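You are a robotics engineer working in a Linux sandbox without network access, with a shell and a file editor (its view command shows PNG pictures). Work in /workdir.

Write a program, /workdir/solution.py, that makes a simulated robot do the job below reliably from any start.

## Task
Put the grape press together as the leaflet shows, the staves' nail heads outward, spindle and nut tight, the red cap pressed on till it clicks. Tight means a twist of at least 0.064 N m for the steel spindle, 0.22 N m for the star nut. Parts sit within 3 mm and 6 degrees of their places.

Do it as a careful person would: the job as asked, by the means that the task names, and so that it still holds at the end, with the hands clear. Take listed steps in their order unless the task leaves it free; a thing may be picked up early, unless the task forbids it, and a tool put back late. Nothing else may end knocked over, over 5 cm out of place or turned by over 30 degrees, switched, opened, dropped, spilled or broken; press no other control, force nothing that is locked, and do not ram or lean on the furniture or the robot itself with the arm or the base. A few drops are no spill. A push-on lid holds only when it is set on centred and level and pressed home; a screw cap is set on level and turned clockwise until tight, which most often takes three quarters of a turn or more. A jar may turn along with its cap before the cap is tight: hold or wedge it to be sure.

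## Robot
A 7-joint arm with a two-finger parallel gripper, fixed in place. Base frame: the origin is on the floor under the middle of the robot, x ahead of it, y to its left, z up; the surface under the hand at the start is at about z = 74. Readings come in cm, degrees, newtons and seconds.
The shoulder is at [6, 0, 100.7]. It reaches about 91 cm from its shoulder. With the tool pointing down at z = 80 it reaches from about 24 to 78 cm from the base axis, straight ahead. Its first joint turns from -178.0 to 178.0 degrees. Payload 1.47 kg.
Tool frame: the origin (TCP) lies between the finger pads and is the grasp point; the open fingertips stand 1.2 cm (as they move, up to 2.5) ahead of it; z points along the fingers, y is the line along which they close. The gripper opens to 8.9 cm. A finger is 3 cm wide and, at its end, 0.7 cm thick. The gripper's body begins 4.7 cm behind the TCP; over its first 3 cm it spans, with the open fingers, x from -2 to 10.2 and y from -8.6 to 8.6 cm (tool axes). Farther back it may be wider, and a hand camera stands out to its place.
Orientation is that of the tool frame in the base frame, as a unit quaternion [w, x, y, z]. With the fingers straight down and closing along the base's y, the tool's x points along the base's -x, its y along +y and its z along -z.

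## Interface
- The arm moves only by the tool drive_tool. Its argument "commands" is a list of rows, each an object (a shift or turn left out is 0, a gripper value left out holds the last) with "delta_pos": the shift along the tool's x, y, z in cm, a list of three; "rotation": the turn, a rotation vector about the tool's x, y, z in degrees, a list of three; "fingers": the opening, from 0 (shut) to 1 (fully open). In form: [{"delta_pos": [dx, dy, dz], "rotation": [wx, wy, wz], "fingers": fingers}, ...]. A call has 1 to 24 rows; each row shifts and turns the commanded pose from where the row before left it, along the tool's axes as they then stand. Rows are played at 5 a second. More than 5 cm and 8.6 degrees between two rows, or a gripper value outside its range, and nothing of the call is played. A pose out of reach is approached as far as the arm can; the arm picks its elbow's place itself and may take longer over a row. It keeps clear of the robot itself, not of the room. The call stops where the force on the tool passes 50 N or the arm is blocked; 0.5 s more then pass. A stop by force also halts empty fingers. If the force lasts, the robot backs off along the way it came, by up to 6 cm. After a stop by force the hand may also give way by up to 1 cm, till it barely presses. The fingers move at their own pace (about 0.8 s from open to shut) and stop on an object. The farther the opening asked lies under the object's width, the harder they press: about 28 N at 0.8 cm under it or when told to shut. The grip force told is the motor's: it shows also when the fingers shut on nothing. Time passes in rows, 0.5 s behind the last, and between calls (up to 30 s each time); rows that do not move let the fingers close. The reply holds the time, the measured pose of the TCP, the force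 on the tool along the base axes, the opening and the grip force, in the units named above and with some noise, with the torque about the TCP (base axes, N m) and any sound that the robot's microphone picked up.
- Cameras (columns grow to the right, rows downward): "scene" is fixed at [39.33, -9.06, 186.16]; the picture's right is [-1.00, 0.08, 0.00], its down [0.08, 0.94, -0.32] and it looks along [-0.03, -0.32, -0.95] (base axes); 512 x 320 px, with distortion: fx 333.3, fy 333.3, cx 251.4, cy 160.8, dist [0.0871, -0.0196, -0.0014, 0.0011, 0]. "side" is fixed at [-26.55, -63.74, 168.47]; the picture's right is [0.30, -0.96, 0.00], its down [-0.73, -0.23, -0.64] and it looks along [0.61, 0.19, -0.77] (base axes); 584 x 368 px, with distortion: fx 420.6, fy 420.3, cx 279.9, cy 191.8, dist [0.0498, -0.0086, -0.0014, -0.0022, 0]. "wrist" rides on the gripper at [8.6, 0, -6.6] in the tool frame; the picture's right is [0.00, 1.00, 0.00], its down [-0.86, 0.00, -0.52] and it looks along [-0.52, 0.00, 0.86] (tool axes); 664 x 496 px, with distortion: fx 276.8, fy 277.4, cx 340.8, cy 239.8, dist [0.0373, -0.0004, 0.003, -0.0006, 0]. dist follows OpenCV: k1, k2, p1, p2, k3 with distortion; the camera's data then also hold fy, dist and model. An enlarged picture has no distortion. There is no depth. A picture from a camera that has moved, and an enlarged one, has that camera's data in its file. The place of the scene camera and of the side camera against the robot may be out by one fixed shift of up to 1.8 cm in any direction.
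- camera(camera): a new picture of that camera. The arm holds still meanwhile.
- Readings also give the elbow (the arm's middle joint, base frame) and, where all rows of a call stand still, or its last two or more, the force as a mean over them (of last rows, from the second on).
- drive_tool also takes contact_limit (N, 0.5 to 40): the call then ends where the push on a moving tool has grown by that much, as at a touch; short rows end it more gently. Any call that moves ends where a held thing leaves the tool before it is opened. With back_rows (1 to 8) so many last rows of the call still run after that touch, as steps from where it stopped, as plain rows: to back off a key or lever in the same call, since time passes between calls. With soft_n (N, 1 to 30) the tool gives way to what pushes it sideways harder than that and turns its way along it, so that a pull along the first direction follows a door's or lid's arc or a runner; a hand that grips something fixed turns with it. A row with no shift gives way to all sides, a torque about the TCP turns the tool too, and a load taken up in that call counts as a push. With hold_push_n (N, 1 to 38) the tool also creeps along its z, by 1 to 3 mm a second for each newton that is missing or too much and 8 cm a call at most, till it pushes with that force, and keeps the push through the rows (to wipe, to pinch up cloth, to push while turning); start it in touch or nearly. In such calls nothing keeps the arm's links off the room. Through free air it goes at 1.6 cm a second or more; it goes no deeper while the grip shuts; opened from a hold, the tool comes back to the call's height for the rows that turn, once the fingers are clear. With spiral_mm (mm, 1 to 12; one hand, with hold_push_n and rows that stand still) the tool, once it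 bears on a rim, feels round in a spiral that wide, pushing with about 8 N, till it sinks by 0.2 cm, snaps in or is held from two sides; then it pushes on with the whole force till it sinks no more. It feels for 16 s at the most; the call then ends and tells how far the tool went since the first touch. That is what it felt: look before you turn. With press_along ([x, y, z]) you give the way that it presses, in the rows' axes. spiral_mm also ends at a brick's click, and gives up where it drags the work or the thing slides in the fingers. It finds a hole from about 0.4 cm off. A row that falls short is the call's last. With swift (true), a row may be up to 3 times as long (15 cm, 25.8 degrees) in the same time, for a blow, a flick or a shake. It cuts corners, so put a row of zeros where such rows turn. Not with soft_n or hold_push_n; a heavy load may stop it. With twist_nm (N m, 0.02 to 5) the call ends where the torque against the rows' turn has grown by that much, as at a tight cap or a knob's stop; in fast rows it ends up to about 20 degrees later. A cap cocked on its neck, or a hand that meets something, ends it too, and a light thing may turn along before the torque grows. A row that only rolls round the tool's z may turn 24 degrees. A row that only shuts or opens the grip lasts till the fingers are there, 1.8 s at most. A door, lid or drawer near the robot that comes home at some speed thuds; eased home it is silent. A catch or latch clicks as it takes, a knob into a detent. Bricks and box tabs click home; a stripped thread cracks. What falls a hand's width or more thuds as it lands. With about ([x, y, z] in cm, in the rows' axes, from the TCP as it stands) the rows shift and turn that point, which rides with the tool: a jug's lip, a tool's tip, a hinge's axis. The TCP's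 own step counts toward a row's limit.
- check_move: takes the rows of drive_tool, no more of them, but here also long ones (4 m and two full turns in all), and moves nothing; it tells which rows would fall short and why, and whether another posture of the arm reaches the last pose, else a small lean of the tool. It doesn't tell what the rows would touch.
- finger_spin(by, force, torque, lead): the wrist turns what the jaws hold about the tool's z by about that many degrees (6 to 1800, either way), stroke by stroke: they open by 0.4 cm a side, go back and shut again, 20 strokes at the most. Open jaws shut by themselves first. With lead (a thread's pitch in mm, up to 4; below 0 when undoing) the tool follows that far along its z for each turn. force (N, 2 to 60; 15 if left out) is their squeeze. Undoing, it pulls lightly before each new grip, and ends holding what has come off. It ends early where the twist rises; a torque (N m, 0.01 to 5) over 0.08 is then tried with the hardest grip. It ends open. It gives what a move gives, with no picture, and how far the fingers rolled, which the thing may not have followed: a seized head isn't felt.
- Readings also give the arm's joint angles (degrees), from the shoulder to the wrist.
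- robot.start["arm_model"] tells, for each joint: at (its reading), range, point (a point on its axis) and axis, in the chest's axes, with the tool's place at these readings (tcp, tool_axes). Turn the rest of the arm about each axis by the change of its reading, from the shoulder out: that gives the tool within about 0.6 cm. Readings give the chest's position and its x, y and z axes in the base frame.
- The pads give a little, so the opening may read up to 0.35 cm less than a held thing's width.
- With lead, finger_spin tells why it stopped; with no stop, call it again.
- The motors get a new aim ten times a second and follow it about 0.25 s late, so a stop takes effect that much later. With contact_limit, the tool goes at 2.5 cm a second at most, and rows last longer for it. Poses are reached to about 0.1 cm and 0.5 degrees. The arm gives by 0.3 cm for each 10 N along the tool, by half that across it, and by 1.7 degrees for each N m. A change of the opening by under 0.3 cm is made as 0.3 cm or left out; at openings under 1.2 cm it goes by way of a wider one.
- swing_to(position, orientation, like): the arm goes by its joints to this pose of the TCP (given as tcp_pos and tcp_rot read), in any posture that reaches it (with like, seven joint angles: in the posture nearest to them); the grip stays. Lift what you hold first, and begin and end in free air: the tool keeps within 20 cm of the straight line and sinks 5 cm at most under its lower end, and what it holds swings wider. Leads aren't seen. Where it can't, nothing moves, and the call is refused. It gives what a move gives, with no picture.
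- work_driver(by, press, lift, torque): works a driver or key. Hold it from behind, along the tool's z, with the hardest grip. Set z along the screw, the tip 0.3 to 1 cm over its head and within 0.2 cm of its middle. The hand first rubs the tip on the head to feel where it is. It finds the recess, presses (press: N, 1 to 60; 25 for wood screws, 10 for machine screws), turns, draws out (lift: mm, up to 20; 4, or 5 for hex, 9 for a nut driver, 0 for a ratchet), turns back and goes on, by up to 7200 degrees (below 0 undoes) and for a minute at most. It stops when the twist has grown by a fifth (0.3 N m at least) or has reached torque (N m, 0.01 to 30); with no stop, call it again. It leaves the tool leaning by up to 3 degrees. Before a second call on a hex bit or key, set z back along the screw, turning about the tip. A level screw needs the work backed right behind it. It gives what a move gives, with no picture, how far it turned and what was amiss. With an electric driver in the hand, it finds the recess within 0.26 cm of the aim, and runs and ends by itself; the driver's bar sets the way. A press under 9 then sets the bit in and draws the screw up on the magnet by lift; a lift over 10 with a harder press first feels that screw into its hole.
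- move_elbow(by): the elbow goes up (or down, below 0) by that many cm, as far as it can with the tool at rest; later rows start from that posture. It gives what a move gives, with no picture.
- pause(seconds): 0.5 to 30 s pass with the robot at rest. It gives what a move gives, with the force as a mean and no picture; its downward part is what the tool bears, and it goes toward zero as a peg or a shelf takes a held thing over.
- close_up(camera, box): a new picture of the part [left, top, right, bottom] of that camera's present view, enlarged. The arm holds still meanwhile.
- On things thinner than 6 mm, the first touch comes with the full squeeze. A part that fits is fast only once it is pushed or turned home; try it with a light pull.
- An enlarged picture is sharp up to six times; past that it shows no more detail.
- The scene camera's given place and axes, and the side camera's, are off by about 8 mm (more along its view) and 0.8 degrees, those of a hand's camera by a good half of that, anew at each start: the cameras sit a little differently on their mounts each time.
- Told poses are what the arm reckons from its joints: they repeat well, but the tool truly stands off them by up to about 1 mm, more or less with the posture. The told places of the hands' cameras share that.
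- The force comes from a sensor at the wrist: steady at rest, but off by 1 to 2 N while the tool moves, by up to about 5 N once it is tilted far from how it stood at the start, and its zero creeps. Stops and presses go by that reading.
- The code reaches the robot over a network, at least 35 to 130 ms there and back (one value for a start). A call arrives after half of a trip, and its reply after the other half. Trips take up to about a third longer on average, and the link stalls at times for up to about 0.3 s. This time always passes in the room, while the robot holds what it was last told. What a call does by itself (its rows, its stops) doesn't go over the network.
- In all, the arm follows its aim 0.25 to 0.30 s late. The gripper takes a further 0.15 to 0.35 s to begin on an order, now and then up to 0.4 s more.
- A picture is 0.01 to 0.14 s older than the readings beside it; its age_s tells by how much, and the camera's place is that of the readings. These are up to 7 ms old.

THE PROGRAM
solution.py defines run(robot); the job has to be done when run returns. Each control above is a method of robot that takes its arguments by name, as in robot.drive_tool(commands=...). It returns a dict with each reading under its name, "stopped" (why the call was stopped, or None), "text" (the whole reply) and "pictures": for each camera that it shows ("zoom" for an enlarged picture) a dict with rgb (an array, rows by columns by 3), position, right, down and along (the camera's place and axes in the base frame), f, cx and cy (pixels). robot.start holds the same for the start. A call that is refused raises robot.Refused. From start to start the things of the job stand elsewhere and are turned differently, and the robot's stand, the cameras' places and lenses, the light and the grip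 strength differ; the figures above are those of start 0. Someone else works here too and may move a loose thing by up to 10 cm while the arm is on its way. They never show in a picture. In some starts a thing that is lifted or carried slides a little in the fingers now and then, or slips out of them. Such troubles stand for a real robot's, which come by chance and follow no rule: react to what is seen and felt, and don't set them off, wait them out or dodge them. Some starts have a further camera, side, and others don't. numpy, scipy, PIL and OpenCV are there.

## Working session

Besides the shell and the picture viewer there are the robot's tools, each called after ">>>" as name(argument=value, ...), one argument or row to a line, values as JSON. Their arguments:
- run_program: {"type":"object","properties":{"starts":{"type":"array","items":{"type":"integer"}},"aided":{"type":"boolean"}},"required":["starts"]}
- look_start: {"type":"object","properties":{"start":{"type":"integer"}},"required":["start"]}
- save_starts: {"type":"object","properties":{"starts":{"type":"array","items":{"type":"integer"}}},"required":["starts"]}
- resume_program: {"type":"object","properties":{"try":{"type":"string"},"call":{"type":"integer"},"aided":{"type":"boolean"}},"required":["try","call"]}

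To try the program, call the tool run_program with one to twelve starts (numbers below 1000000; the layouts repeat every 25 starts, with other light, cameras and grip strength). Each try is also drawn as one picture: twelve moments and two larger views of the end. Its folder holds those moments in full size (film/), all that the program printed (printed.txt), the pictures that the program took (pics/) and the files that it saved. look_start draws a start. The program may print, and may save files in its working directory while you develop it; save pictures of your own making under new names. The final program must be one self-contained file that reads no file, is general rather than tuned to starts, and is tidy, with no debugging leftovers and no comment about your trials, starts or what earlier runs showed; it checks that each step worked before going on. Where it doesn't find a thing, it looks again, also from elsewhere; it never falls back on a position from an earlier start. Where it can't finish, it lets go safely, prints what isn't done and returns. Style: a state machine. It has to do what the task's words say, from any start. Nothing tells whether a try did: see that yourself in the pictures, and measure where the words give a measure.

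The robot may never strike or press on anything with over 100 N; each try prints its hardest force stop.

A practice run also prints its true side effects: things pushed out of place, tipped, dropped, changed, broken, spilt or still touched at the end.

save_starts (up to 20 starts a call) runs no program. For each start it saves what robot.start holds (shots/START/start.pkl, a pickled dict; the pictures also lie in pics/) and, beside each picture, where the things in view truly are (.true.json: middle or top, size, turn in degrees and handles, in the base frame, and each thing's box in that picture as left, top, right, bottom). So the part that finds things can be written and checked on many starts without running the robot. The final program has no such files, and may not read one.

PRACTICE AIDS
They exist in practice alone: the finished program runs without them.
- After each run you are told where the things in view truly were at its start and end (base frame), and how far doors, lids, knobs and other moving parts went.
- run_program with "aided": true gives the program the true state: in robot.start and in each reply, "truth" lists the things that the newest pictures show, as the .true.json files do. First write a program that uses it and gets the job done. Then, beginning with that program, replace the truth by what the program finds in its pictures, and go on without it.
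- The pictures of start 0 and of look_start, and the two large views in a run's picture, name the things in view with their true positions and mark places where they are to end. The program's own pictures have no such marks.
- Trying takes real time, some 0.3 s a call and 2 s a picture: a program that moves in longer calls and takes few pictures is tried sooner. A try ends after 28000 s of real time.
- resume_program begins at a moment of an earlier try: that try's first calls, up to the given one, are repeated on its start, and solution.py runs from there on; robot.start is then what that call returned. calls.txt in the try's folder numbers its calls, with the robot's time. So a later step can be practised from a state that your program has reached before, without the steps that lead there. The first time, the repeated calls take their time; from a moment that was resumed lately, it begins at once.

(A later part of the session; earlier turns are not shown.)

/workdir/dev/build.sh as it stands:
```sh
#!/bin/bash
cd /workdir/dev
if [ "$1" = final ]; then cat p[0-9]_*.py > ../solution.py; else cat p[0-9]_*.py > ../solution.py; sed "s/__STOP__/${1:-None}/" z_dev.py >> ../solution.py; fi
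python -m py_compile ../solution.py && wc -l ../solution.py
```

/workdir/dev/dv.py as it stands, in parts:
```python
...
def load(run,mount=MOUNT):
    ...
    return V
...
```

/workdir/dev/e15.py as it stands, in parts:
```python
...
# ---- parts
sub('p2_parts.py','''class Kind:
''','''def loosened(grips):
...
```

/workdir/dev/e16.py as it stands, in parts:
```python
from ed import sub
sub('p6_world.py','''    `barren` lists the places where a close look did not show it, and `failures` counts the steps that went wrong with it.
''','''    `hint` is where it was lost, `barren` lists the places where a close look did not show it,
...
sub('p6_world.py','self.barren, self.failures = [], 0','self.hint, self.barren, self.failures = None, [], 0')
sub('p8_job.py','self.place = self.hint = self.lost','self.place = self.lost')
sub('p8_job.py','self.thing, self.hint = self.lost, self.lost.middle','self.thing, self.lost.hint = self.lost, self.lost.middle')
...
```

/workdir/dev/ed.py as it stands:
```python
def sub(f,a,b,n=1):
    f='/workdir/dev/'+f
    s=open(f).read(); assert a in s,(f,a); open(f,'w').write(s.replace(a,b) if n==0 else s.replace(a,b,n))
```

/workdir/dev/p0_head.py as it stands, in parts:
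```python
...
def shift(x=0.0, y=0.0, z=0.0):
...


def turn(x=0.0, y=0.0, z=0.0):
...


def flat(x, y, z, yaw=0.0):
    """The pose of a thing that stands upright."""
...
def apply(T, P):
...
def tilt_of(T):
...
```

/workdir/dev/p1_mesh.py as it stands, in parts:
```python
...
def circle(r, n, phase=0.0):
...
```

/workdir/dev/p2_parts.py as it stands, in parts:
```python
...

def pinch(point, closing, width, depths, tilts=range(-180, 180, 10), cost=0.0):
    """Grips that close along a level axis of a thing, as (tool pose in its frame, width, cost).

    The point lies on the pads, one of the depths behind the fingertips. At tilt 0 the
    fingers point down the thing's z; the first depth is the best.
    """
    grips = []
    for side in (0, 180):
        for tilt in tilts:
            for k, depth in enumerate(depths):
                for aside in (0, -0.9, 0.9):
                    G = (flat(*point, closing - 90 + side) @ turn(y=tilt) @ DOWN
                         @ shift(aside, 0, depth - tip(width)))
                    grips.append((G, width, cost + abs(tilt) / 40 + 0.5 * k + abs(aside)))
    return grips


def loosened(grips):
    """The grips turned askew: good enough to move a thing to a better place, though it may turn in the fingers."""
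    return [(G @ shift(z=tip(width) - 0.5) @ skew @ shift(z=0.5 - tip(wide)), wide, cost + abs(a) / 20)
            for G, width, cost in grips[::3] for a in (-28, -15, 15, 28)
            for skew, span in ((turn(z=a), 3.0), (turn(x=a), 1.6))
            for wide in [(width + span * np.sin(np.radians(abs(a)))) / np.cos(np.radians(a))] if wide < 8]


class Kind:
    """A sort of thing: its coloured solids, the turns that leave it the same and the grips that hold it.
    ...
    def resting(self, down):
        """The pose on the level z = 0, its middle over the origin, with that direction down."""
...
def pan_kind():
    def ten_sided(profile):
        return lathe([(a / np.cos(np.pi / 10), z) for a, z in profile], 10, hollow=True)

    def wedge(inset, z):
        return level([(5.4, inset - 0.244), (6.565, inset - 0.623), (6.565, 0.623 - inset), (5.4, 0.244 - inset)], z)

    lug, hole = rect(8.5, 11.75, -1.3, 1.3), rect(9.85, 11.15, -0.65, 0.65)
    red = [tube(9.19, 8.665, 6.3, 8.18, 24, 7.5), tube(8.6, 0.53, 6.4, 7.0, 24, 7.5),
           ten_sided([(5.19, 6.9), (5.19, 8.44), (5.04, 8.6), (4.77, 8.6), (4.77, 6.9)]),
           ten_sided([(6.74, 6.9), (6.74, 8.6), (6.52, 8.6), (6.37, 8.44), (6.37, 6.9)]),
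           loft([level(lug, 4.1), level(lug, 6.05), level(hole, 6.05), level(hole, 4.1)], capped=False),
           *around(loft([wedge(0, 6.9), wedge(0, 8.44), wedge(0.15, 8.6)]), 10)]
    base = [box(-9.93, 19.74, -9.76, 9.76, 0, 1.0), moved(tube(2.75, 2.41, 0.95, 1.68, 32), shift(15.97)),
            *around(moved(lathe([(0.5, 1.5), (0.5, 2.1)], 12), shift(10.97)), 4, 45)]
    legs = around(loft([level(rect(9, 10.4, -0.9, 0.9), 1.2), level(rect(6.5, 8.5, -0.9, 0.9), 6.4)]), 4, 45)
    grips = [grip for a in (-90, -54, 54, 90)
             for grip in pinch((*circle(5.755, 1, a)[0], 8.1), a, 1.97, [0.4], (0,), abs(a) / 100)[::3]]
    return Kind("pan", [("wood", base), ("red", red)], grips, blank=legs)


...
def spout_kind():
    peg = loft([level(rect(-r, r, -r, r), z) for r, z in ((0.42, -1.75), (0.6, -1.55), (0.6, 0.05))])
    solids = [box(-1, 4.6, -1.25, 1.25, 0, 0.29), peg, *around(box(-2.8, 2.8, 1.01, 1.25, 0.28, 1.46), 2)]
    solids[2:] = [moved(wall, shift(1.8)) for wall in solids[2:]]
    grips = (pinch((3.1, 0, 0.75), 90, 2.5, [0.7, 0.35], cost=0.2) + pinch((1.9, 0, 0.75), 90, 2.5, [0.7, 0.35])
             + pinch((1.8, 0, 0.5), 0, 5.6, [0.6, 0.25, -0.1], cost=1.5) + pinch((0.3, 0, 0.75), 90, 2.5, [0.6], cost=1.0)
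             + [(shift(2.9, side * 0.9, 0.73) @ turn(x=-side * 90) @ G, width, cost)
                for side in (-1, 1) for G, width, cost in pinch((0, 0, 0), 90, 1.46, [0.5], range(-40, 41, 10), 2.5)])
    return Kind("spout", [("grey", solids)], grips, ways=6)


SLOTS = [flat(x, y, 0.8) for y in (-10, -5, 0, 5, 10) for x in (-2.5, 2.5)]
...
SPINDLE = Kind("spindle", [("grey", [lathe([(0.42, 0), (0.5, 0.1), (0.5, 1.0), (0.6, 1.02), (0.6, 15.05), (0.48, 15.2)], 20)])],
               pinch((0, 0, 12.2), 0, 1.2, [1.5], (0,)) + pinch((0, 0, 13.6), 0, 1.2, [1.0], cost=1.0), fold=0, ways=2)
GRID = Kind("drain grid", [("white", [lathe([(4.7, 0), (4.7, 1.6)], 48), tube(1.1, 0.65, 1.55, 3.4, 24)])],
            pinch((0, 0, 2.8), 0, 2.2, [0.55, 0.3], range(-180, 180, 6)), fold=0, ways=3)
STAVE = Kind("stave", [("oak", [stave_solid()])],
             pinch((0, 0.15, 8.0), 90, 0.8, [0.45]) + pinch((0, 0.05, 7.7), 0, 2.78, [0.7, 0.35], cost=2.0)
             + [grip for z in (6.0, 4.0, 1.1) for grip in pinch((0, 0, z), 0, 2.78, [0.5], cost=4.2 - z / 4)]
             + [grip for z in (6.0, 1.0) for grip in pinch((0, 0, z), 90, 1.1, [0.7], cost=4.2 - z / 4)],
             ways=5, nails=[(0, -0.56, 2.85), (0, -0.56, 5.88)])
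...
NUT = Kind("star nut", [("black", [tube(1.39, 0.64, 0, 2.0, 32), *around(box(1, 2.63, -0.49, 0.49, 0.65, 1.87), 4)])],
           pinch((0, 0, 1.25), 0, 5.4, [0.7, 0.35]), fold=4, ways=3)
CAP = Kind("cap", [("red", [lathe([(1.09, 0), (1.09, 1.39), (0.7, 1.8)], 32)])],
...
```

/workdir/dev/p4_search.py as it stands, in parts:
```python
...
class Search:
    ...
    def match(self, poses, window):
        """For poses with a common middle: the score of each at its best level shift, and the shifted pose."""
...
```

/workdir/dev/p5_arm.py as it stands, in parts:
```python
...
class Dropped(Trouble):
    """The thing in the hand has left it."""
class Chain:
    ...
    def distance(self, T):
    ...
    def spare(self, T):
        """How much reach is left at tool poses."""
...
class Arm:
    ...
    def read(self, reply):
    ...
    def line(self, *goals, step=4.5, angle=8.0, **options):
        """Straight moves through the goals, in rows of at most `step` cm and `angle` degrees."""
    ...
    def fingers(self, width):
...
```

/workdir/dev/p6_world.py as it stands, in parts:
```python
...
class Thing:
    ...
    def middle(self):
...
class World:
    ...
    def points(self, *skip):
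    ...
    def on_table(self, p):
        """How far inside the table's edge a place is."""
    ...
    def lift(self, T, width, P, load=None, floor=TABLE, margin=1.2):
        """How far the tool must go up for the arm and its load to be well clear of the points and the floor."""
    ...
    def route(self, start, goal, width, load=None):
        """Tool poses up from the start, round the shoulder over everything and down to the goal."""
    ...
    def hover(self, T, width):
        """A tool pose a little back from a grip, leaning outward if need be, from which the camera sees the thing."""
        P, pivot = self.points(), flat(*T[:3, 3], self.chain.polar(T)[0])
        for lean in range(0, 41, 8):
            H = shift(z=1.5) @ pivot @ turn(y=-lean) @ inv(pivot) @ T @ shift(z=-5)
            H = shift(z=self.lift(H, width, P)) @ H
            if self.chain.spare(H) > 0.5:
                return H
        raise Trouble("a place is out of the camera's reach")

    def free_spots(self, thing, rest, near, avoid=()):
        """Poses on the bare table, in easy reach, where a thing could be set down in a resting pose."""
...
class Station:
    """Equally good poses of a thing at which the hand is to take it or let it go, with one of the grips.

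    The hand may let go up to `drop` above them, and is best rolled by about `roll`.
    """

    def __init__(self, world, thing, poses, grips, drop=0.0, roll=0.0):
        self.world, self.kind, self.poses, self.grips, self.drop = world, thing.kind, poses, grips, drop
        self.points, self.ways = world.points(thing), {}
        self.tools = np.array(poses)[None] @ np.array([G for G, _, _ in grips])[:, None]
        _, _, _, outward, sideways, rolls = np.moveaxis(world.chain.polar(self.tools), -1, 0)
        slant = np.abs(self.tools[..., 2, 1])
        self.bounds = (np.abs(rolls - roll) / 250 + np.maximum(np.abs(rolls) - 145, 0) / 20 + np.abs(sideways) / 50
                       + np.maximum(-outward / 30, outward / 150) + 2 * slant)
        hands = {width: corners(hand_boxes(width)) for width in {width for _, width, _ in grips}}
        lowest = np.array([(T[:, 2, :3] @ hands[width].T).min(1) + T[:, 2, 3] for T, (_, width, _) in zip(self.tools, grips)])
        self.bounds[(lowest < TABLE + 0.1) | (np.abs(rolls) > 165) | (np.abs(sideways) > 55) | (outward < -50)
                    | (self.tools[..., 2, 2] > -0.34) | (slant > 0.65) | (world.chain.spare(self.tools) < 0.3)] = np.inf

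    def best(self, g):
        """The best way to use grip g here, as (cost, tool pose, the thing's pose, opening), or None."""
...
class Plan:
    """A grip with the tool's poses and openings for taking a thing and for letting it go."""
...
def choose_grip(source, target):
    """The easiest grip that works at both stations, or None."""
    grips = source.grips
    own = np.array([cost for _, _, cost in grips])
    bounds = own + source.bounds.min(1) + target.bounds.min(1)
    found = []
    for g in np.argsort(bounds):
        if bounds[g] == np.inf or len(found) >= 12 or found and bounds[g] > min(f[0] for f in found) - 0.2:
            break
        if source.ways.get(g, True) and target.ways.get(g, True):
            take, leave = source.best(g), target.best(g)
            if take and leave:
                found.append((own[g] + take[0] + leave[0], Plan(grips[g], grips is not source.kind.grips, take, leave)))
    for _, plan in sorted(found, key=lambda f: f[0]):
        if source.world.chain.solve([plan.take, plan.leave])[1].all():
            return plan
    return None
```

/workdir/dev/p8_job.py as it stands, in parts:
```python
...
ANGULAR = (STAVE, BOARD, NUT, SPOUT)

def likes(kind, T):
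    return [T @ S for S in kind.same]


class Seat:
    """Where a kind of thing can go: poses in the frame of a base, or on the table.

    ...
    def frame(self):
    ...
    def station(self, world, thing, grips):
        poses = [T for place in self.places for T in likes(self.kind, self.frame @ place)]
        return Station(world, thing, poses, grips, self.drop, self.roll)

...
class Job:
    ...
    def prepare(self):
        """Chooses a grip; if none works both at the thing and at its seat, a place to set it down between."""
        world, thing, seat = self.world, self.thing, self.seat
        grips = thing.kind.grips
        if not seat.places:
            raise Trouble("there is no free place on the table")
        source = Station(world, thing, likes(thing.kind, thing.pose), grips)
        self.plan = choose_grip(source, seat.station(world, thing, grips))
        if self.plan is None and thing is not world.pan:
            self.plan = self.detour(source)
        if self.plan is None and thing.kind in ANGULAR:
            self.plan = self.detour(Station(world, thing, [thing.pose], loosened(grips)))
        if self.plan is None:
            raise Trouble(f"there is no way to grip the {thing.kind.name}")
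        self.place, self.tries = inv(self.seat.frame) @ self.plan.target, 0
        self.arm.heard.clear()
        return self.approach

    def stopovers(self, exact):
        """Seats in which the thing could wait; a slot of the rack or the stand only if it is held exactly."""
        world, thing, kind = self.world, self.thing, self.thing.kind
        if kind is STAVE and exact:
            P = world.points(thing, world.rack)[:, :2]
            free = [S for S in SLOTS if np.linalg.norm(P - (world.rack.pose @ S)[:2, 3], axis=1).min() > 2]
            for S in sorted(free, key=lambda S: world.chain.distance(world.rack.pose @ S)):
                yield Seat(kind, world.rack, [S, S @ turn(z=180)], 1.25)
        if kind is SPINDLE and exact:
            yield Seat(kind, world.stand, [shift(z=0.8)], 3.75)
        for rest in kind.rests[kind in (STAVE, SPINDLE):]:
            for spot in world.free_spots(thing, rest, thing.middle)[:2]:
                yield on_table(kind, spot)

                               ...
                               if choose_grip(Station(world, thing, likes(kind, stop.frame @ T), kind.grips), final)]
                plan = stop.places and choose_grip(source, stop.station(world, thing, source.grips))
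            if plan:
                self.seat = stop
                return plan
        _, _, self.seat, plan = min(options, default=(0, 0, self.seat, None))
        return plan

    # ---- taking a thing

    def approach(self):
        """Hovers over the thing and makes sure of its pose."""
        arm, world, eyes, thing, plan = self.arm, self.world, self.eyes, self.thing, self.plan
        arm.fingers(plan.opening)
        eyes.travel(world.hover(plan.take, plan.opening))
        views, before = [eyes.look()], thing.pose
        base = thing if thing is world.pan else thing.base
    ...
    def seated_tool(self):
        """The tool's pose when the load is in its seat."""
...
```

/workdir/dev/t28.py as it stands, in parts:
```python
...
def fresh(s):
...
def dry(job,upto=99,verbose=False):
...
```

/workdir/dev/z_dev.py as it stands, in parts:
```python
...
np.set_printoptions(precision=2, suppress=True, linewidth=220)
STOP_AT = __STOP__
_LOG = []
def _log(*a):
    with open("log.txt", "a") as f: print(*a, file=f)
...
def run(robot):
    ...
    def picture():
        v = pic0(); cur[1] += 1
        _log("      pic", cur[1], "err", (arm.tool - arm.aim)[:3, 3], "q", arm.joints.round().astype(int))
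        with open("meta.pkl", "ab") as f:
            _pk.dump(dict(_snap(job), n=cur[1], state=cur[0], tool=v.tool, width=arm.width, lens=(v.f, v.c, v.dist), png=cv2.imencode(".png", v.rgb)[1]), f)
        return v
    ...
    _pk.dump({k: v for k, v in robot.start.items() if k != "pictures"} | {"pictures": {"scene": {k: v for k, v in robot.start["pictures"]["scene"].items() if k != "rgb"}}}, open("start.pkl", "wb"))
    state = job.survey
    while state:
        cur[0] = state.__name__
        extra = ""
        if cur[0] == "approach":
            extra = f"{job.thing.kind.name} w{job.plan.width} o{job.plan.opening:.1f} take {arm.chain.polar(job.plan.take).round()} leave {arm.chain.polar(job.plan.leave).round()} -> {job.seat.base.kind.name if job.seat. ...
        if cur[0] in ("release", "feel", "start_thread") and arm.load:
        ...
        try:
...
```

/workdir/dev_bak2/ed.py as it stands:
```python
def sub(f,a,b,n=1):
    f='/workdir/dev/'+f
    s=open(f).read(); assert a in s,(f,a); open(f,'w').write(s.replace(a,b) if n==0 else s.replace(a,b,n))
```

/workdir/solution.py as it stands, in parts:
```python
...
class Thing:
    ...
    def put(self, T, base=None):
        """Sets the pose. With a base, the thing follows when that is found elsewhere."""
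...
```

```bash
cd /workdir/dev && cat > e17.py <<'EOF'
from ed import sub
sub('p2_parts.py','''    return Kind("spout", [("grey", solids)], grips, ways=6)
''','''    spout = Kind("spout", [("grey", solids)], grips, ways=6)
    spout.rests.insert(1, spout.resting(np.array([0, 0, -1.0])))  # set down on its peg, it tips into the first rest
    return spout
''')
EOF
python e17.py; cat > t30.py <<'EOF'
from t28 import *
import copy
s=int(sys.argv[1]); rng=np.random.default_rng(s)
for name in sys.argv[2:]:
    kind=globals()[name]; job=fresh(s); w=job.world
    step=[k for k,x in enumerate(job.steps) if x.kind is kind][0]+(3 if kind is STAVE else 0)
    for seat in job.steps[:step]:
        th=min([t for t in w.parts if t.kind is seat.kind and t not in job.done],key=job.turn_of); th.put(shift(z=-seat.travel)@seat.frame@seat.places[0],seat.base); job.done.append(th)
    th=min([t for t in w.parts if t.kind is kind and t not in job.done],key=job.turn_of); home=th.middle
    for rest in kind.rests:
        if tilt_of(rest)<1 and kind not in(STAVE,SPINDLE): continue
        for k in range(2):
            job.done[step:]=[]; job.moves=0; th.put(None); th.put(shift(*home)); spot=w.free_spots(th,rest,home)[k]; th.put(spot[rng.integers(len(spot))])
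            print(name,(-rest[2,:3]).round(1),' '.join(dry(job,step+1,True)),flush=True)
EOF
(timeout 550 python t30.py 7 STAVE BOARD SPINDLE > /tmp/a.txt 2>&1 &  timeout 550 python t30.py 7 SPOUT NUT CAP CUP GRID > /tmp/b.txt 2>&1; wait; cat /tmp/a.txt /tmp/b.txt | cut -c1-210)
```

```text
STAVE [-0. -0. -1.] stav(w0.8 0,0|0,0)
STAVE [-0. -0. -1.] stav(w0.8 0,0|0,0)
STAVE [-0.  1. -0.] stav>89(w2.8 0,0|0,0) stav>89(w2.8 0,0|0,0) stav>89(w2.8 0,0|0,0) stav>89(w2.8 0,0|0,0) stav>89(w2.8 0,0|0,0) stav>89(w2.8 0,0|0,0) LOOP
STAVE [-0.  1. -0.] stav>89(w2.8 0,0|0,0) stav>89(w2.8 0,0|0,0) stav>89(w2.8 0,0|0,0) stav>89(w2.8 0,0|0,0) stav>89(w2.8 0,0|0,0) stav>89(w2.8 0,0|0,0) LOOP
STAVE [-0. -1. -0.] stav>89(w2.8 0,0|0,0) stav>89(w2.8 0,0|0,0) stav>89(w2.8 0,0|0,0) stav>89(w2.8 0,0|0,0) stav>89(w2.8 0,0|0,0) stav>89(w2.8 0,0|0,0) LOOP
STAVE [-0. -1. -0.] stav>89(w2.8 0,0|0,0) stav>89(w2.8 0,0|0,0) stav>89(w2.8 0,0|0,0) stav>89(w2.8 0,0|0,0) stav>89(w2.8 0,0|0,0) stav>89(w2.8 0,0|0,0) LOOP
STAVE [ 1. -0. -0.] stav>89(w1.1 0,0|0,0) stav>rack(w1.1 49,-11|15,37) stav(w0.8 0,0|0,0)
STAVE [ 1. -0. -0.] stav>89(w0.8 0,0|0,0) stav>89(w0.8 0,0|0,0) stav>89(w0.8 0,0|0,0) stav>89(w0.8 0,0|0,0) stav>89(w0.8 0,0|0,0) stav>89(w0.8 0,0|0,0) LOOP
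STAVE [-1. -0. -0.] stav(w0.8 13,-15|61,-34)
STAVE [-1. -0. -0.] stav>89(w0.8 0,0|0,0) stav(w0.8 15,-14|61,-34)
BOARD [-0.  -1.   0.2] boar>101(w4.0 -1,-2|-2,0) boar>101(w4.0 -2,0|-2,0) boar>101(w4.0 -2,0|-2,0) boar>101(w4.0 -2,0|-2,0) boar>101(w4.0 -2,0|-2,0) boar>101(w4.0 -2,0|-2,0) LOOP
BOARD [-0.  -1.   0.2] boar>0(w4.0 3,42|52,30) boar(w4.0 0,0|0,0)
BOARD [-0.   1.   0.3] boar>0(w4.0 -2,-37|70,0) boar(w4.0 0,0|0,0)
BOARD [-0.   1.   0.3] boar>0(w4.0 28,-24|70,-1) boar(w4.0 0,0|0,0)
SPINDLE [-0. -0. -1.] spin(w1.2 0,0|0,0)
SPINDLE [-0. -0. -1.] spin(w1.2 0,0|0,0)
SPINDLE [-0.9 -0.5 -0. ] TROUBLE there is no way to grip the spindle [0s]
SPINDLE [-0.9 -0.5 -0. ] TROUBLE there is no way to grip the spindle [0s]
SPOUT [ 0.4 -0.  -0.9] spou>22(w2.5 -2,2|-3,-1)[19s] spou(w2.5 -21,-8|0,0)
SPOUT [ 0.4 -0.  -0.9] TROUBLE a place is out of the camera's reach [0s]
SPOUT [-0.  -0.9 -0.4] TROUBLE a place is out of the camera's reach [2s]
SPOUT [-0.  -0.9 -0.4] spou>0(w5.6 14,10|26,-43) spou(w2.5 0,0|0,0)
SPOUT [-0.   0.9 -0.4] spou>0(w5.6 4,27|24,32) spou(w2.5 0,0|0,0)
SPOUT [-0.   0.9 -0.4] spou>67(w5.6 3,0|3,0) spou>67(w5.6 3,0|3,0) spou>67(w5.6 3,0|3,0) spou>67(w5.6 3,0|3,0) spou>67(w5.6 3,0|3,0) spou>67(w5.6 3,0|3,0) LOOP
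SPOUT [-0.  1. -0.] spou>0(w5.6 -28,-11|36,48) spou(w2.5 0,0|0,0)
SPOUT [-0.  1. -0.] spou>67(w1.5 0,0|10,21) spou>0(w5.6 -3,-6|32,-51) spou(w2.5 0,0|0,0)
SPOUT [-0. -1. -0.] spou>0(w5.6 4,30|30,-52) spou(w2.5 0,0|0,0)
SPOUT [-0. -1. -0.] spou>67(w1.5 0,0|12,-19) spou>0(w5.6 -4,6|31,-51) spou(w2.5 0,0|0,0)
SPOUT [-0. -0.  1.] spou>180(w2.5 0,0|0,0) spou>180(w2.5 10,-2|10,-2) spou>180(w2.5 10,-2|10,-2) spou>180(w2.5 10,-2|10,-2) spou>180(w2.5 10,-2|10,-2) spou>180(w2.5 10,-2|10,-2) LOOP
SPOUT [-0. -0.  1.] spou>180(w2.5 0,0|0,0) spou>89(w5.6 25,55|0,-30) spou>0(w5.6 -3,30|30,-52) spou(w2.5 0,0|0,0)
NUT [-0. -0.  1.] nut>180(w5.4 9,-5|10,1) nut>180(w5.4 10,1|10,1) nut>180(w5.4 10,1|10,1) nut>180(w5.4 10,1|10,1) nut>180(w5.4 10,1|10,1) nut>180(w5.4 10,1|10,1) LOOP
NUT [-0. -0.  1.] nut>180(w5.4 0,0|0,0) nut>180(w5.4 10,2|10,2) nut>180(w5.4 10,2|10,2) nut>180(w5.4 10,2|10,2) nut>180(w5.4 10,2|10,2) nut>180(w5.4 10,2|10,2) LOOP
NUT [0.7 0.7 0. ] nut>90~(w7.0 18,-4|5,-18) nut>90~(w7.0 5,-18|5,-18) nut>90~(w7.0 5,-18|5,-18) nut>90~(w7.0 5,-18|5,-18) nut>90~(w7.0 5,-18|5,-18) nut>90~(w7.0 5,-18|5,-18) LOOP
NUT [0.7 0.7 0. ] nut>90~(w7.0 0,17|0,17) nut>90~(w7.0 0,17|0,17) nut>90~(w7.0 0,17|0,17) nut>90~(w7.0 0,17|0,17) nut>90~(w7.0 0,17|0,17) nut>90~(w7.0 0,17|0,17) LOOP
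CAP [-0. -0.  1.] cap>180(w2.2 10,2|10,0) cap>180(w2.2 10,0|10,0) cap>180(w2.2 10,0|10,0) cap>180(w2.2 10,0|10,0) cap>180(w2.2 10,0|10,0) cap>180(w2.2 10,0|10,0) LOOP
CAP [-0. -0.  1.] cap>180(w2.2 10,-1|10,-1) cap>180(w2.2 10,-1|10,-1) cap>180(w2.2 10,-1|10,-1) cap>180(w2.2 10,-1|10,-1) cap>180(w2.2 10,-1|10,-1) cap>180(w2.2 10,-1|10,-1) LOOP
CAP [ 0.8 -0.6 -0. ] cap>90(w2.2 4,-10|9,3) cap(w2.2 -12,49|2,-40)
CAP [ 0.8 -0.6 -0. ] cap(w2.2 47,-39|2,-30)
CUP [-0. -0.  1.] cup>80(w5.5 59,10|31,24)[7s] cup(w5.5 -12,-17|37,48)
CUP [-0. -0.  1.] cup>80(w5.5 60,-6|12,38) cup(w5.5 -6,-41|12,38)
CUP [ 0.4 -0.9 -0.2] cup(w5.5 13,-49|-1,30)
CUP [ 0.4 -0.9 -0.2] cup(w5.5 -6,-41|12,38)
GRID [-0. -0.  1.] TROUBLE there is no way to grip the drain grid [1s]
GRID [-0. -0.  1.] TROUBLE there is no way to grip the drain grid [1s]
GRID [0.4 0.3 0.9] TROUBLE there is no way to grip the drain grid [1s]
GRID [0.4 0.3 0.9] TROUBLE there is no way to grip the drain grid [1s]
```

```bash
cd /workdir/dev && cat > e18.py <<'EOF'
from ed import sub
sub('p2_parts.py','''def pinch(point, closing, width, depths, tilts=range(-180, 180, 10), cost=0.0):
    """Grips that close along a level axis of a thing, as (tool pose in its frame, width, cost).

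    The point lies on the pads, one of the depths behind the fingertips. At tilt 0 the
    fingers point down the thing's z; the first depth is the best.
    """
    grips = []
    for side in (0, 180):
        for tilt in tilts:
            for k, depth in enumerate(depths):
                for aside in (0, -0.9, 0.9):
''','''def pinch(point, closing, width, depths, tilts=range(-180, 180, 10), cost=0.0, asides=(0, -0.9, 0.9)):
    """Grips that close along a level axis of a thing, as (tool pose in its frame, width, cost).

    The point lies on the pads, one of the depths behind the fingertips and one of the asides from
    their middle. At tilt 0 the fingers point down the thing's z; the first depth is the best.
    """
    grips = []
    for side in (0, 180):
        for tilt in tilts:
            for k, depth in enumerate(depths):
                for aside in asides:
''')
sub('p2_parts.py','''def loosened(grips):''','''def nip(point, width, cost):
    """Slanting grips along x with a corner of the pads, for a thin thing that lies flat."""
    return pinch(point, 0, width, [0.25], [*range(-60, -19, 10), *range(20, 61, 10)], cost, (-1.22, 1.22))


def loosened(grips):''')
sub('p2_parts.py','''             for grip in pinch((*circle(5.755, 1, a)[0], 8.1), a, 1.97, [0.4], (0,), abs(a) / 100)[::3]]''','''             for grip in pinch((*circle(5.755, 1, a)[0], 8.1), a, 1.97, [0.4], (0,), abs(a) / 100, (0,))]''')
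sub('p2_parts.py','''pinch((0, 0, 13.6), 0, 1.2, [1.0], cost=1.0), fold=0''','''pinch((0, 0, 13.6), 0, 1.2, [1.0], cost=1.0)
               + pinch((0, 0, 9.5), 0, 1.2, [0.4], cost=2.5) + nip((0, 0, 9.5), 1.2, 3.0), fold=0''')
sub('p2_parts.py','''             + [grip for z in (6.0, 4.0, 1.1)''','''             + nip((0, 0, 6.6), 2.78, 2.5) + nip((0, 0.15, 7.7), 2.78, 2.6) + nip((0, -0.05, 7.5), 2.78, 2.6)
             + [grip for z in (6.0, 4.0, 1.1)''')
sub('p2_parts.py','[0.7, 0.35]), fold=4, ways=3)','[0.7, 0.35]), fold=4, ways=4)')
sub('p6_world.py','''        if source.ways.get(g, True) and target.ways.get(g, True):
            take, leave = source.best(g), target.best(g)
            if take and leave:
                found.append((own[g] + take[0] + leave[0], Plan(grips[g], grips is not source.kind.grips, take, leave)))
''','''        if all(station.best(g) for station in stations):
            take, leave = source.best(g), target.best(g)
            found.append((own[g] + take[0] + leave[0], Plan(grips[g], grips is not source.kind.grips, take, leave)))
''')
sub('p6_world.py','''    found = []
    for g in np.argsort(bounds):''','''    found, stations = [], sorted((target, source), key=lambda station: -len(station.ways))
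    for g in np.argsort(bounds):''')
sub('p6_world.py','for lean in range(0, 41, 8):\n            H =','for lean in (0, 8, 16, -8, 24, -16, 32, -24, 40, -32):\n            H =')
sub('p8_job.py','''def likes(kind, T):
    return [T @ S for S in kind.same]
''','''def likes(kind, T):
    """The poses in which a thing looks the same; of a round thing on its side, those with a level x axis."""
    if kind.round and 10 < tilt_of(T) < 170:
        return [T @ turn(z=np.degrees(np.arctan2(-T[2, 0], T[2, 1]))) @ S for S in kind.same[::9]]
    return [T @ S for S in kind.same]
''')
s=open('p8_job.py').read()
def cut(a,b,new):
    global s
    i=s.index(a); j=s.index(b,i); s=s[:i]+new+s[j:]
cut('        if self.plan is None and thing is not world.pan:','        if self.plan is None:\n','''        if self.plan is None and thing is not world.pan:
            self.seat, self.plan = next(self.detours(source), (seat, None))
''')
cut('    def stopovers','    # ---- taking a thing','''    def stopovers(self):
        """Seats in which the thing could wait: a free slot of the rack, the stand, or a free place on the table."""
        world, thing, kind = self.world, self.thing, self.thing.kind
        if kind is STAVE:
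            P = world.points(thing, world.rack)[:, :2]
            free = [S for S in SLOTS if np.linalg.norm(P - (world.rack.pose @ S)[:2, 3], axis=1).min() > 2]
            for S in sorted(free, key=lambda S: world.chain.distance(world.rack.pose @ S)):
                yield Seat(kind, world.rack, [S, S @ turn(z=180)], 1.25)
        if kind is SPINDLE:
            yield Seat(kind, world.stand, [shift(z=0.8)], 3.75)
        for rest in kind.rests[kind in (STAVE, SPINDLE):]:
            for spot in world.free_spots(thing, rest, thing.middle):
                yield on_table(kind, spot)

    def detours(self, source):
        """Stopovers with the plans to get there, those first from which the seat is the fewest moves away."""
        world, thing, kind = self.world, self.thing, self.thing.kind
        stops = {stop: None for stop in self.stopovers()}
        goals, reached = [self.seat.station(world, thing, kind.grips)], []
        while goals:
            linked = []
            for stop in [stop for stop in stops if stop not in reached]:
                stops[stop] = stops[stop] or stop.station(world, thing, kind.grips)
                onward = next(filter(None, (choose_grip(stops[stop], goal) for goal in goals)), None)
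                if onward:
                    linked.append(stop)
                    plan = choose_grip(source, Station(world, thing, likes(kind, onward.source), kind.grips))
                    yield from [(stop, plan)] if plan else ()
            for stop in linked:
                plan = choose_grip(source, stops[stop])
                yield from [(stop, plan)] if plan else ()
            goals, reached = [stops[stop] for stop in linked], reached + linked
        if kind in ANGULAR:
            loose = Station(world, thing, [thing.pose], loosened(kind.grips))
            for stop in [stop for stop in stops if stop.base is None]:
                plan = choose_grip(loose, stop.station(world, thing, loose.grips))
                yield from [(stop, plan)] if plan else ()

''')
open('p8_job.py','w').write(s)
EOF
python e18.py; (timeout 550 python t30.py 7 STAVE BOARD SPINDLE > /tmp/a.txt 2>&1 &  timeout 550 python t30.py 7 SPOUT NUT CAP CUP > /tmp/b.txt 2>&1; wait; cat /tmp/a.txt /tmp/b.txt | cut -c1-150)
```

```text
STAVE [-0. -0. -1.] stav(w0.8 0,0|0,0)
STAVE [-0. -0. -1.] stav(w0.8 0,0|0,0)
STAVE [-0.  1. -0.] stav>rack(w2.8 -11,28|52,-29) stav(w0.8 0,0|0,0)
STAVE [-0.  1. -0.] stav>rack(w2.8 -38,12|44,-24) stav(w0.8 0,0|0,0)
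STAVE [-0. -1. -0.] stav>rack(w2.8 -28,-29|-44,24) stav(w0.8 0,0|0,0)
STAVE [-0. -1. -0.] stav>rack(w2.8 25,-31|-44,24) stav(w0.8 0,0|0,0)
STAVE [ 1. -0. -0.] stav>89(w1.1 0,0|0,0) stav>rack(w1.1 50,-49|-9,-18) stav(w0.8 0,0|0,0)
STAVE [ 1. -0. -0.] stav>89(w0.8 0,0|0,0) stav>rack(w1.1 59,-9|-13,-27) stav(w0.8 0,0|0,0)
STAVE [-1. -0. -0.] stav(w0.8 13,-15|61,-34)
STAVE [-1. -0. -0.] stav>89(w0.8 0,0|0,0) stav(w0.8 5,-19|61,-34)
BOARD [-0.  -1.   0.2] boar>101(w4.0 -1,-2|2,0) boar>0(w4.0 62,0|-1,-40) boar(w4.0 0,0|0,0)
BOARD [-0.  -1.   0.2] boar>0(w4.0 3,52|-49,8) boar(w4.0 0,0|0,0)
BOARD [-0.   1.   0.3] boar>0(w4.0 -2,-37|70,0) boar(w4.0 0,0|0,0)
BOARD [-0.   1.   0.3] boar>0(w4.0 28,-24|70,-1) boar(w4.0 0,0|0,0)
SPINDLE [-0. -0. -1.] spin(w1.2 0,0|0,0)
SPINDLE [-0. -0. -1.] spin(w1.2 0,0|0,0)
SPINDLE [-0.9 -0.5 -0. ] spin(w1.2 -11,28|60,-5)
SPINDLE [-0.9 -0.5 -0. ] spin(w1.2 40,-3|2,-50)
SPOUT [ 0.4 -0.  -0.9] spou>22(w2.5 -2,2|0,3) spou(w2.5 3,23|0,0)
SPOUT [ 0.4 -0.  -0.9] spou(w2.5 19,13|0,0)
SPOUT [-0.  -0.9 -0.4] spou>0(w5.6 21,-18|-8,-39) spou(w2.5 0,0|0,0)
SPOUT [-0.  -0.9 -0.4] spou>0(w5.6 14,10|-10,-49) spou(w2.5 0,0|0,0)
SPOUT [-0.   0.9 -0.4] spou>0(w5.6 4,27|5,40) spou(w2.5 0,0|0,0)
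SPOUT [-0.   0.9 -0.4] spou>67(w5.6 3,0|-1,2) spou>0(w5.6 14,-23|17,36) spou(w2.5 0,0|0,0)
SPOUT [-0.  1. -0.] spou>0(w5.6 -28,-11|25,55) spou(w2.5 0,0|0,0)
SPOUT [-0.  1. -0.] spou>67(w5.6 18,-9|-1,2) spou>0(w5.6 14,-23|17,36) spou(w2.5 0,0|0,0)
SPOUT [-0. -1. -0.] spou>0(w5.6 5,40|-10,-49) spou(w2.5 0,0|0,0)
SPOUT [-0. -1. -0.] spou>67(w1.5 0,0|-13,19) spou>0(w5.6 29,-49|-5,-9) spou(w2.5 0,0|0,0)
SPOUT [-0. -0.  1.] spou>180(w2.5 0,0|0,0) spou>89(w5.6 36,48|-20,-23) spou>0(w5.6 36,48|-6,-29) spou(w2.5 0,0|0,0)
SPOUT [-0. -0.  1.] spou>180(w2.5 0,0|0,0) spou>89(w5.6 31,-52|0,-30) spou>0(w5.6 -3,30|25,55) spou(w2.5 0,0|0,0)
NUT [-0. -0.  1.] nut>89(w5.4 14,27|42,42) nut(w5.4 -15,-13|70,-6)
NUT [-0. -0.  1.] nut>89(w5.4 22,21|42,42) nut(w5.4 -15,-13|70,-6)
NUT [0.7 0.7 0. ] nut>90~(w7.0 18,-4|5,-18) nut>90~(w7.0 5,-18|5,-18) nut>90~(w7.0 5,-18|5,-18) nut>90~(w7.0 5,-18|5,-18) nut>90~(w7.0 5,-18|5,-18) nu
NUT [0.7 0.7 0. ] nut>90~(w7.0 0,17|0,17) nut>90~(w7.0 0,17|0,17) nut>90~(w7.0 0,17|0,17) nut>90~(w7.0 0,17|0,17) nut>90~(w7.0 0,17|0,17) nut>90~(w7.0
NUT [-1. -0. -0.] nut(w5.4 20,46|-4,-40)
NUT [-1. -0. -0.] nut(w5.4 20,-46|-4,-40)
CAP [-0. -0.  1.] TROUBLE there is no way to grip the cap [3s]
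CAP [-0. -0.  1.] TROUBLE there is no way to grip the cap [3s]
CAP [ 0.8 -0.6 -0. ] cap(w2.2 7,49|2,-40)
CAP [ 0.8 -0.6 -0. ] cap(w2.2 -4,-50|2,-40)
CUP [-0. -0.  1.] cup>80(w5.5 60,-1|9,-38) cup(w5.5 -11,39|12,38)
CUP [-0. -0.  1.] cup>80(w5.5 60,-6|7,38) cup(w5.5 -9,-40|12,38)
CUP [ 0.4 -0.9 -0.2] cup(w5.5 43,44|-1,20)
CUP [ 0.4 -0.9 -0.2] cup(w5.5 -9,-40|12,38)
```

```bash
cd /workdir/dev && cat > e19.py <<'EOF'
from ed import sub
sub('p6_world.py','''    The hand may let go up to `drop` above them, and is best rolled by about `roll`.
    """

    def __init__(self, world, thing, poses, grips, drop=0.0, roll=0.0):''','''    The hand may let go up to `drop` above them, is best rolled by about `roll` and leans by `lean` at most.
    """

    def __init__(self, world, thing, poses, grips, drop=0.0, roll=0.0, lean=70.0):''')
sub('p6_world.py','(self.tools[..., 2, 2] > -0.34) | (slant > 0.65) | (world.chain.spare(self.tools) < 0.3)] = np.inf','''(self.tools[..., 2, 2] > -np.cos(np.radians(lean))) | (slant > 0.65)
                    | (world.chain.spare(self.tools) < 0.3)] = np.inf''')
sub('p8_job.py','''        return Station(world, thing, poses, grips, self.drop, self.roll)''','''        lean = 70 if self.base is not world.pan else 25 if self.kind is SPINDLE else 46
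        return Station(world, thing, poses, grips, self.drop, self.roll, lean)''')
sub('p2_parts.py','[0.7, 0.35]), fold=4, ways=4)','[0.7, 0.35]), fold=4, ways=4)')
sub('z_dev.py','''    state = job.survey
    while state:
        cur[0] = state.__name__
''','''    rng = np.random.default_rng(int(abs(robot.start["tcp_pos"][0] * 100) + robot.start["pictures"]["wrist"]["rgb"].sum()) % 100000)
    out0, lead0 = job.eyes.make_out, leaders; rated = []
    def lead(kind, R, count):
        if isinstance(R, list): rated[:] = [R]
        return lead0(kind, R, count)
    def make_out(thing, search, places):
        c = cur[0]; cur[0] = "identify"; rated.clear(); T = out0(thing, search, places); cur[0] = c
        if rated: _log("      out", thing.kind.name, *["%.2f %s %s" % ([m for m, X in rated[0] if X is U][0], apply(U, thing.kind.centre).round(1), -U[2, :3]) for U in lead0(thing.kind, rated[0], 2)])
        return T
    globals()["leaders"], job.eyes.make_out = lead, make_out
    pending = {}
    def inject():
        leave = job.seated_tool()
        R = [arm.aim] + job.world.route(arm.aim, shift(z=max(job.world.lift(leave, arm.width, job.world.points(), arm.load), job.seat.mouth + 2)) @ leave, arm.width, arm.load)
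        L = rng.uniform(2, 20); P = []
        for a, b in zip(R, R[1:]):
            d = np.linalg.norm((b - a)[:3, 3])
            if d >= L: P.append(shift(*(b - a)[:3, 3] * L / d) @ a); break
            P.append(b); L -= d
        arm.line(*P); arm.line(arm.aim @ turn(*rng.normal(0, 3, 3)))
        _log("      INJECT", arm.load[0].name, (arm.aim - job.plan.take)[:3, 3].round(1))
        arm.load = None; arm.fingers(job.plan.width + 1.5)
        raise Dropped("injected")
    state = job.survey
    while state:
        if SCRIPT and job.steps and not pending:
            job.steps = [job.steps[abs(k) - 1] for k in SCRIPT]; pending = {id(s): k < 0 for s, k in zip(job.steps, SCRIPT)}
        if SCRIPT and state == job.let_go and job.steps and not arm.load and len(job.done) < len(job.steps):
            _log("   GAVE UP", job.steps.pop(len(job.done)).kind.name); job.setbacks = job.moves = 0; state = job.choose
            job.thing.failures = 99
        if state == job.carry and job.steps and pending.get(id(job.steps[len(job.done)])) and job.thing.kind is job.steps[len(job.done)].kind:
            pending[id(job.steps[len(job.done)])] = False; state = inject
        cur[0] = state.__name__
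''')
sub('z_dev.py','STOP_AT = __STOP__\n','STOP_AT = __STOP__\nSCRIPT = __SCRIPT__\n')
sub('z_dev.py','''{job.thing.kind.name} w{job.plan.width} o''','''{job.thing.kind.name} w{job.plan.width:.1f}{'~' * job.plan.loose} o''')
sub('z_dev.py',"""else 'table'}\"""","""else 'table%d' % tilt_of(job.plan.target)}\"""")
sub('build.sh','sed "s/__STOP__/${1:-None}/"','sed "s/__STOP__/${1:-None}/; s/__SCRIPT__/${2:-None}/"')
EOF
python e19.py; ./build.sh None "[20,-1,-2,-3,4,-5,-14,-19]"; cat > ev.py <<'EOF'
import sys,re,glob
run=sys.argv[1]; only=sys.argv[2:]
for d in sorted(glob.glob(f'/workdir/runs/{run}_start*'),key=lambda d:int(d.split('start')[1])):
    s=d.split('start')[1]
    if only and s not in only: continue
    out=[];k=None;t=0
    for l in open(d+'/log.txt'):
        m=re.match(r'(\d+)/\d+ \[(\d+)\] (\w+) ?(.*)',l)
        if m:
            t=m[1]
            if m[2]!=k: k=m[2]; out.append('|')
            if m[3]=='approach':
                n=m[4].split(' w')[0].split()[-1][:4]; to=m[4].split('-> ')[1]; out.append(n+('~' if '~' in m[4] else '')+('' if to=='pan' else '>'+to.replace('table','')))
            elif m[3] in('find','examine','feel','resume'): out.append({'find':'F','examine':'E','feel':'f','resume':'R'}[m[3]])
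        elif 'TROUBLE' in l: out.append('DROP@'+t if 'injected' in l else f'!{t}:'+l.strip()[8:].replace('the ','')[:45]+'!')
        elif 'GAVE UP' in l or 'Error' in l: out.append('**'+l.strip()+'**')
    print(s,re.sub(r'(\| stav )+(?=\|)',lambda m:'| %d*st '%(len(m[0])//7),' '.join(out)),f'[{k}] {t}s')
EOF
python ev.py 023 0 3
```

```text
2113 ../solution.py
0 | spin | grid | 2*st | stav !334:it slipped out of fingers! F E F stav | stav !413:fingers met something on their way to stave! stav !422:fingers met something on their way to stave! stav !430:fingers met something on their way to stave! stav !438:fingers met something on their way to stave! stav !446:fingers met something on their way to stave! stav !454:fingers met something on their way to stave! [5] 463s
3 | spin | grid | 10*st | F !551:hoop is not to be seen! F E hoop | boar | boar> boar | plat | nut | cap | cup | E spou f f f | [20] 1090s
```

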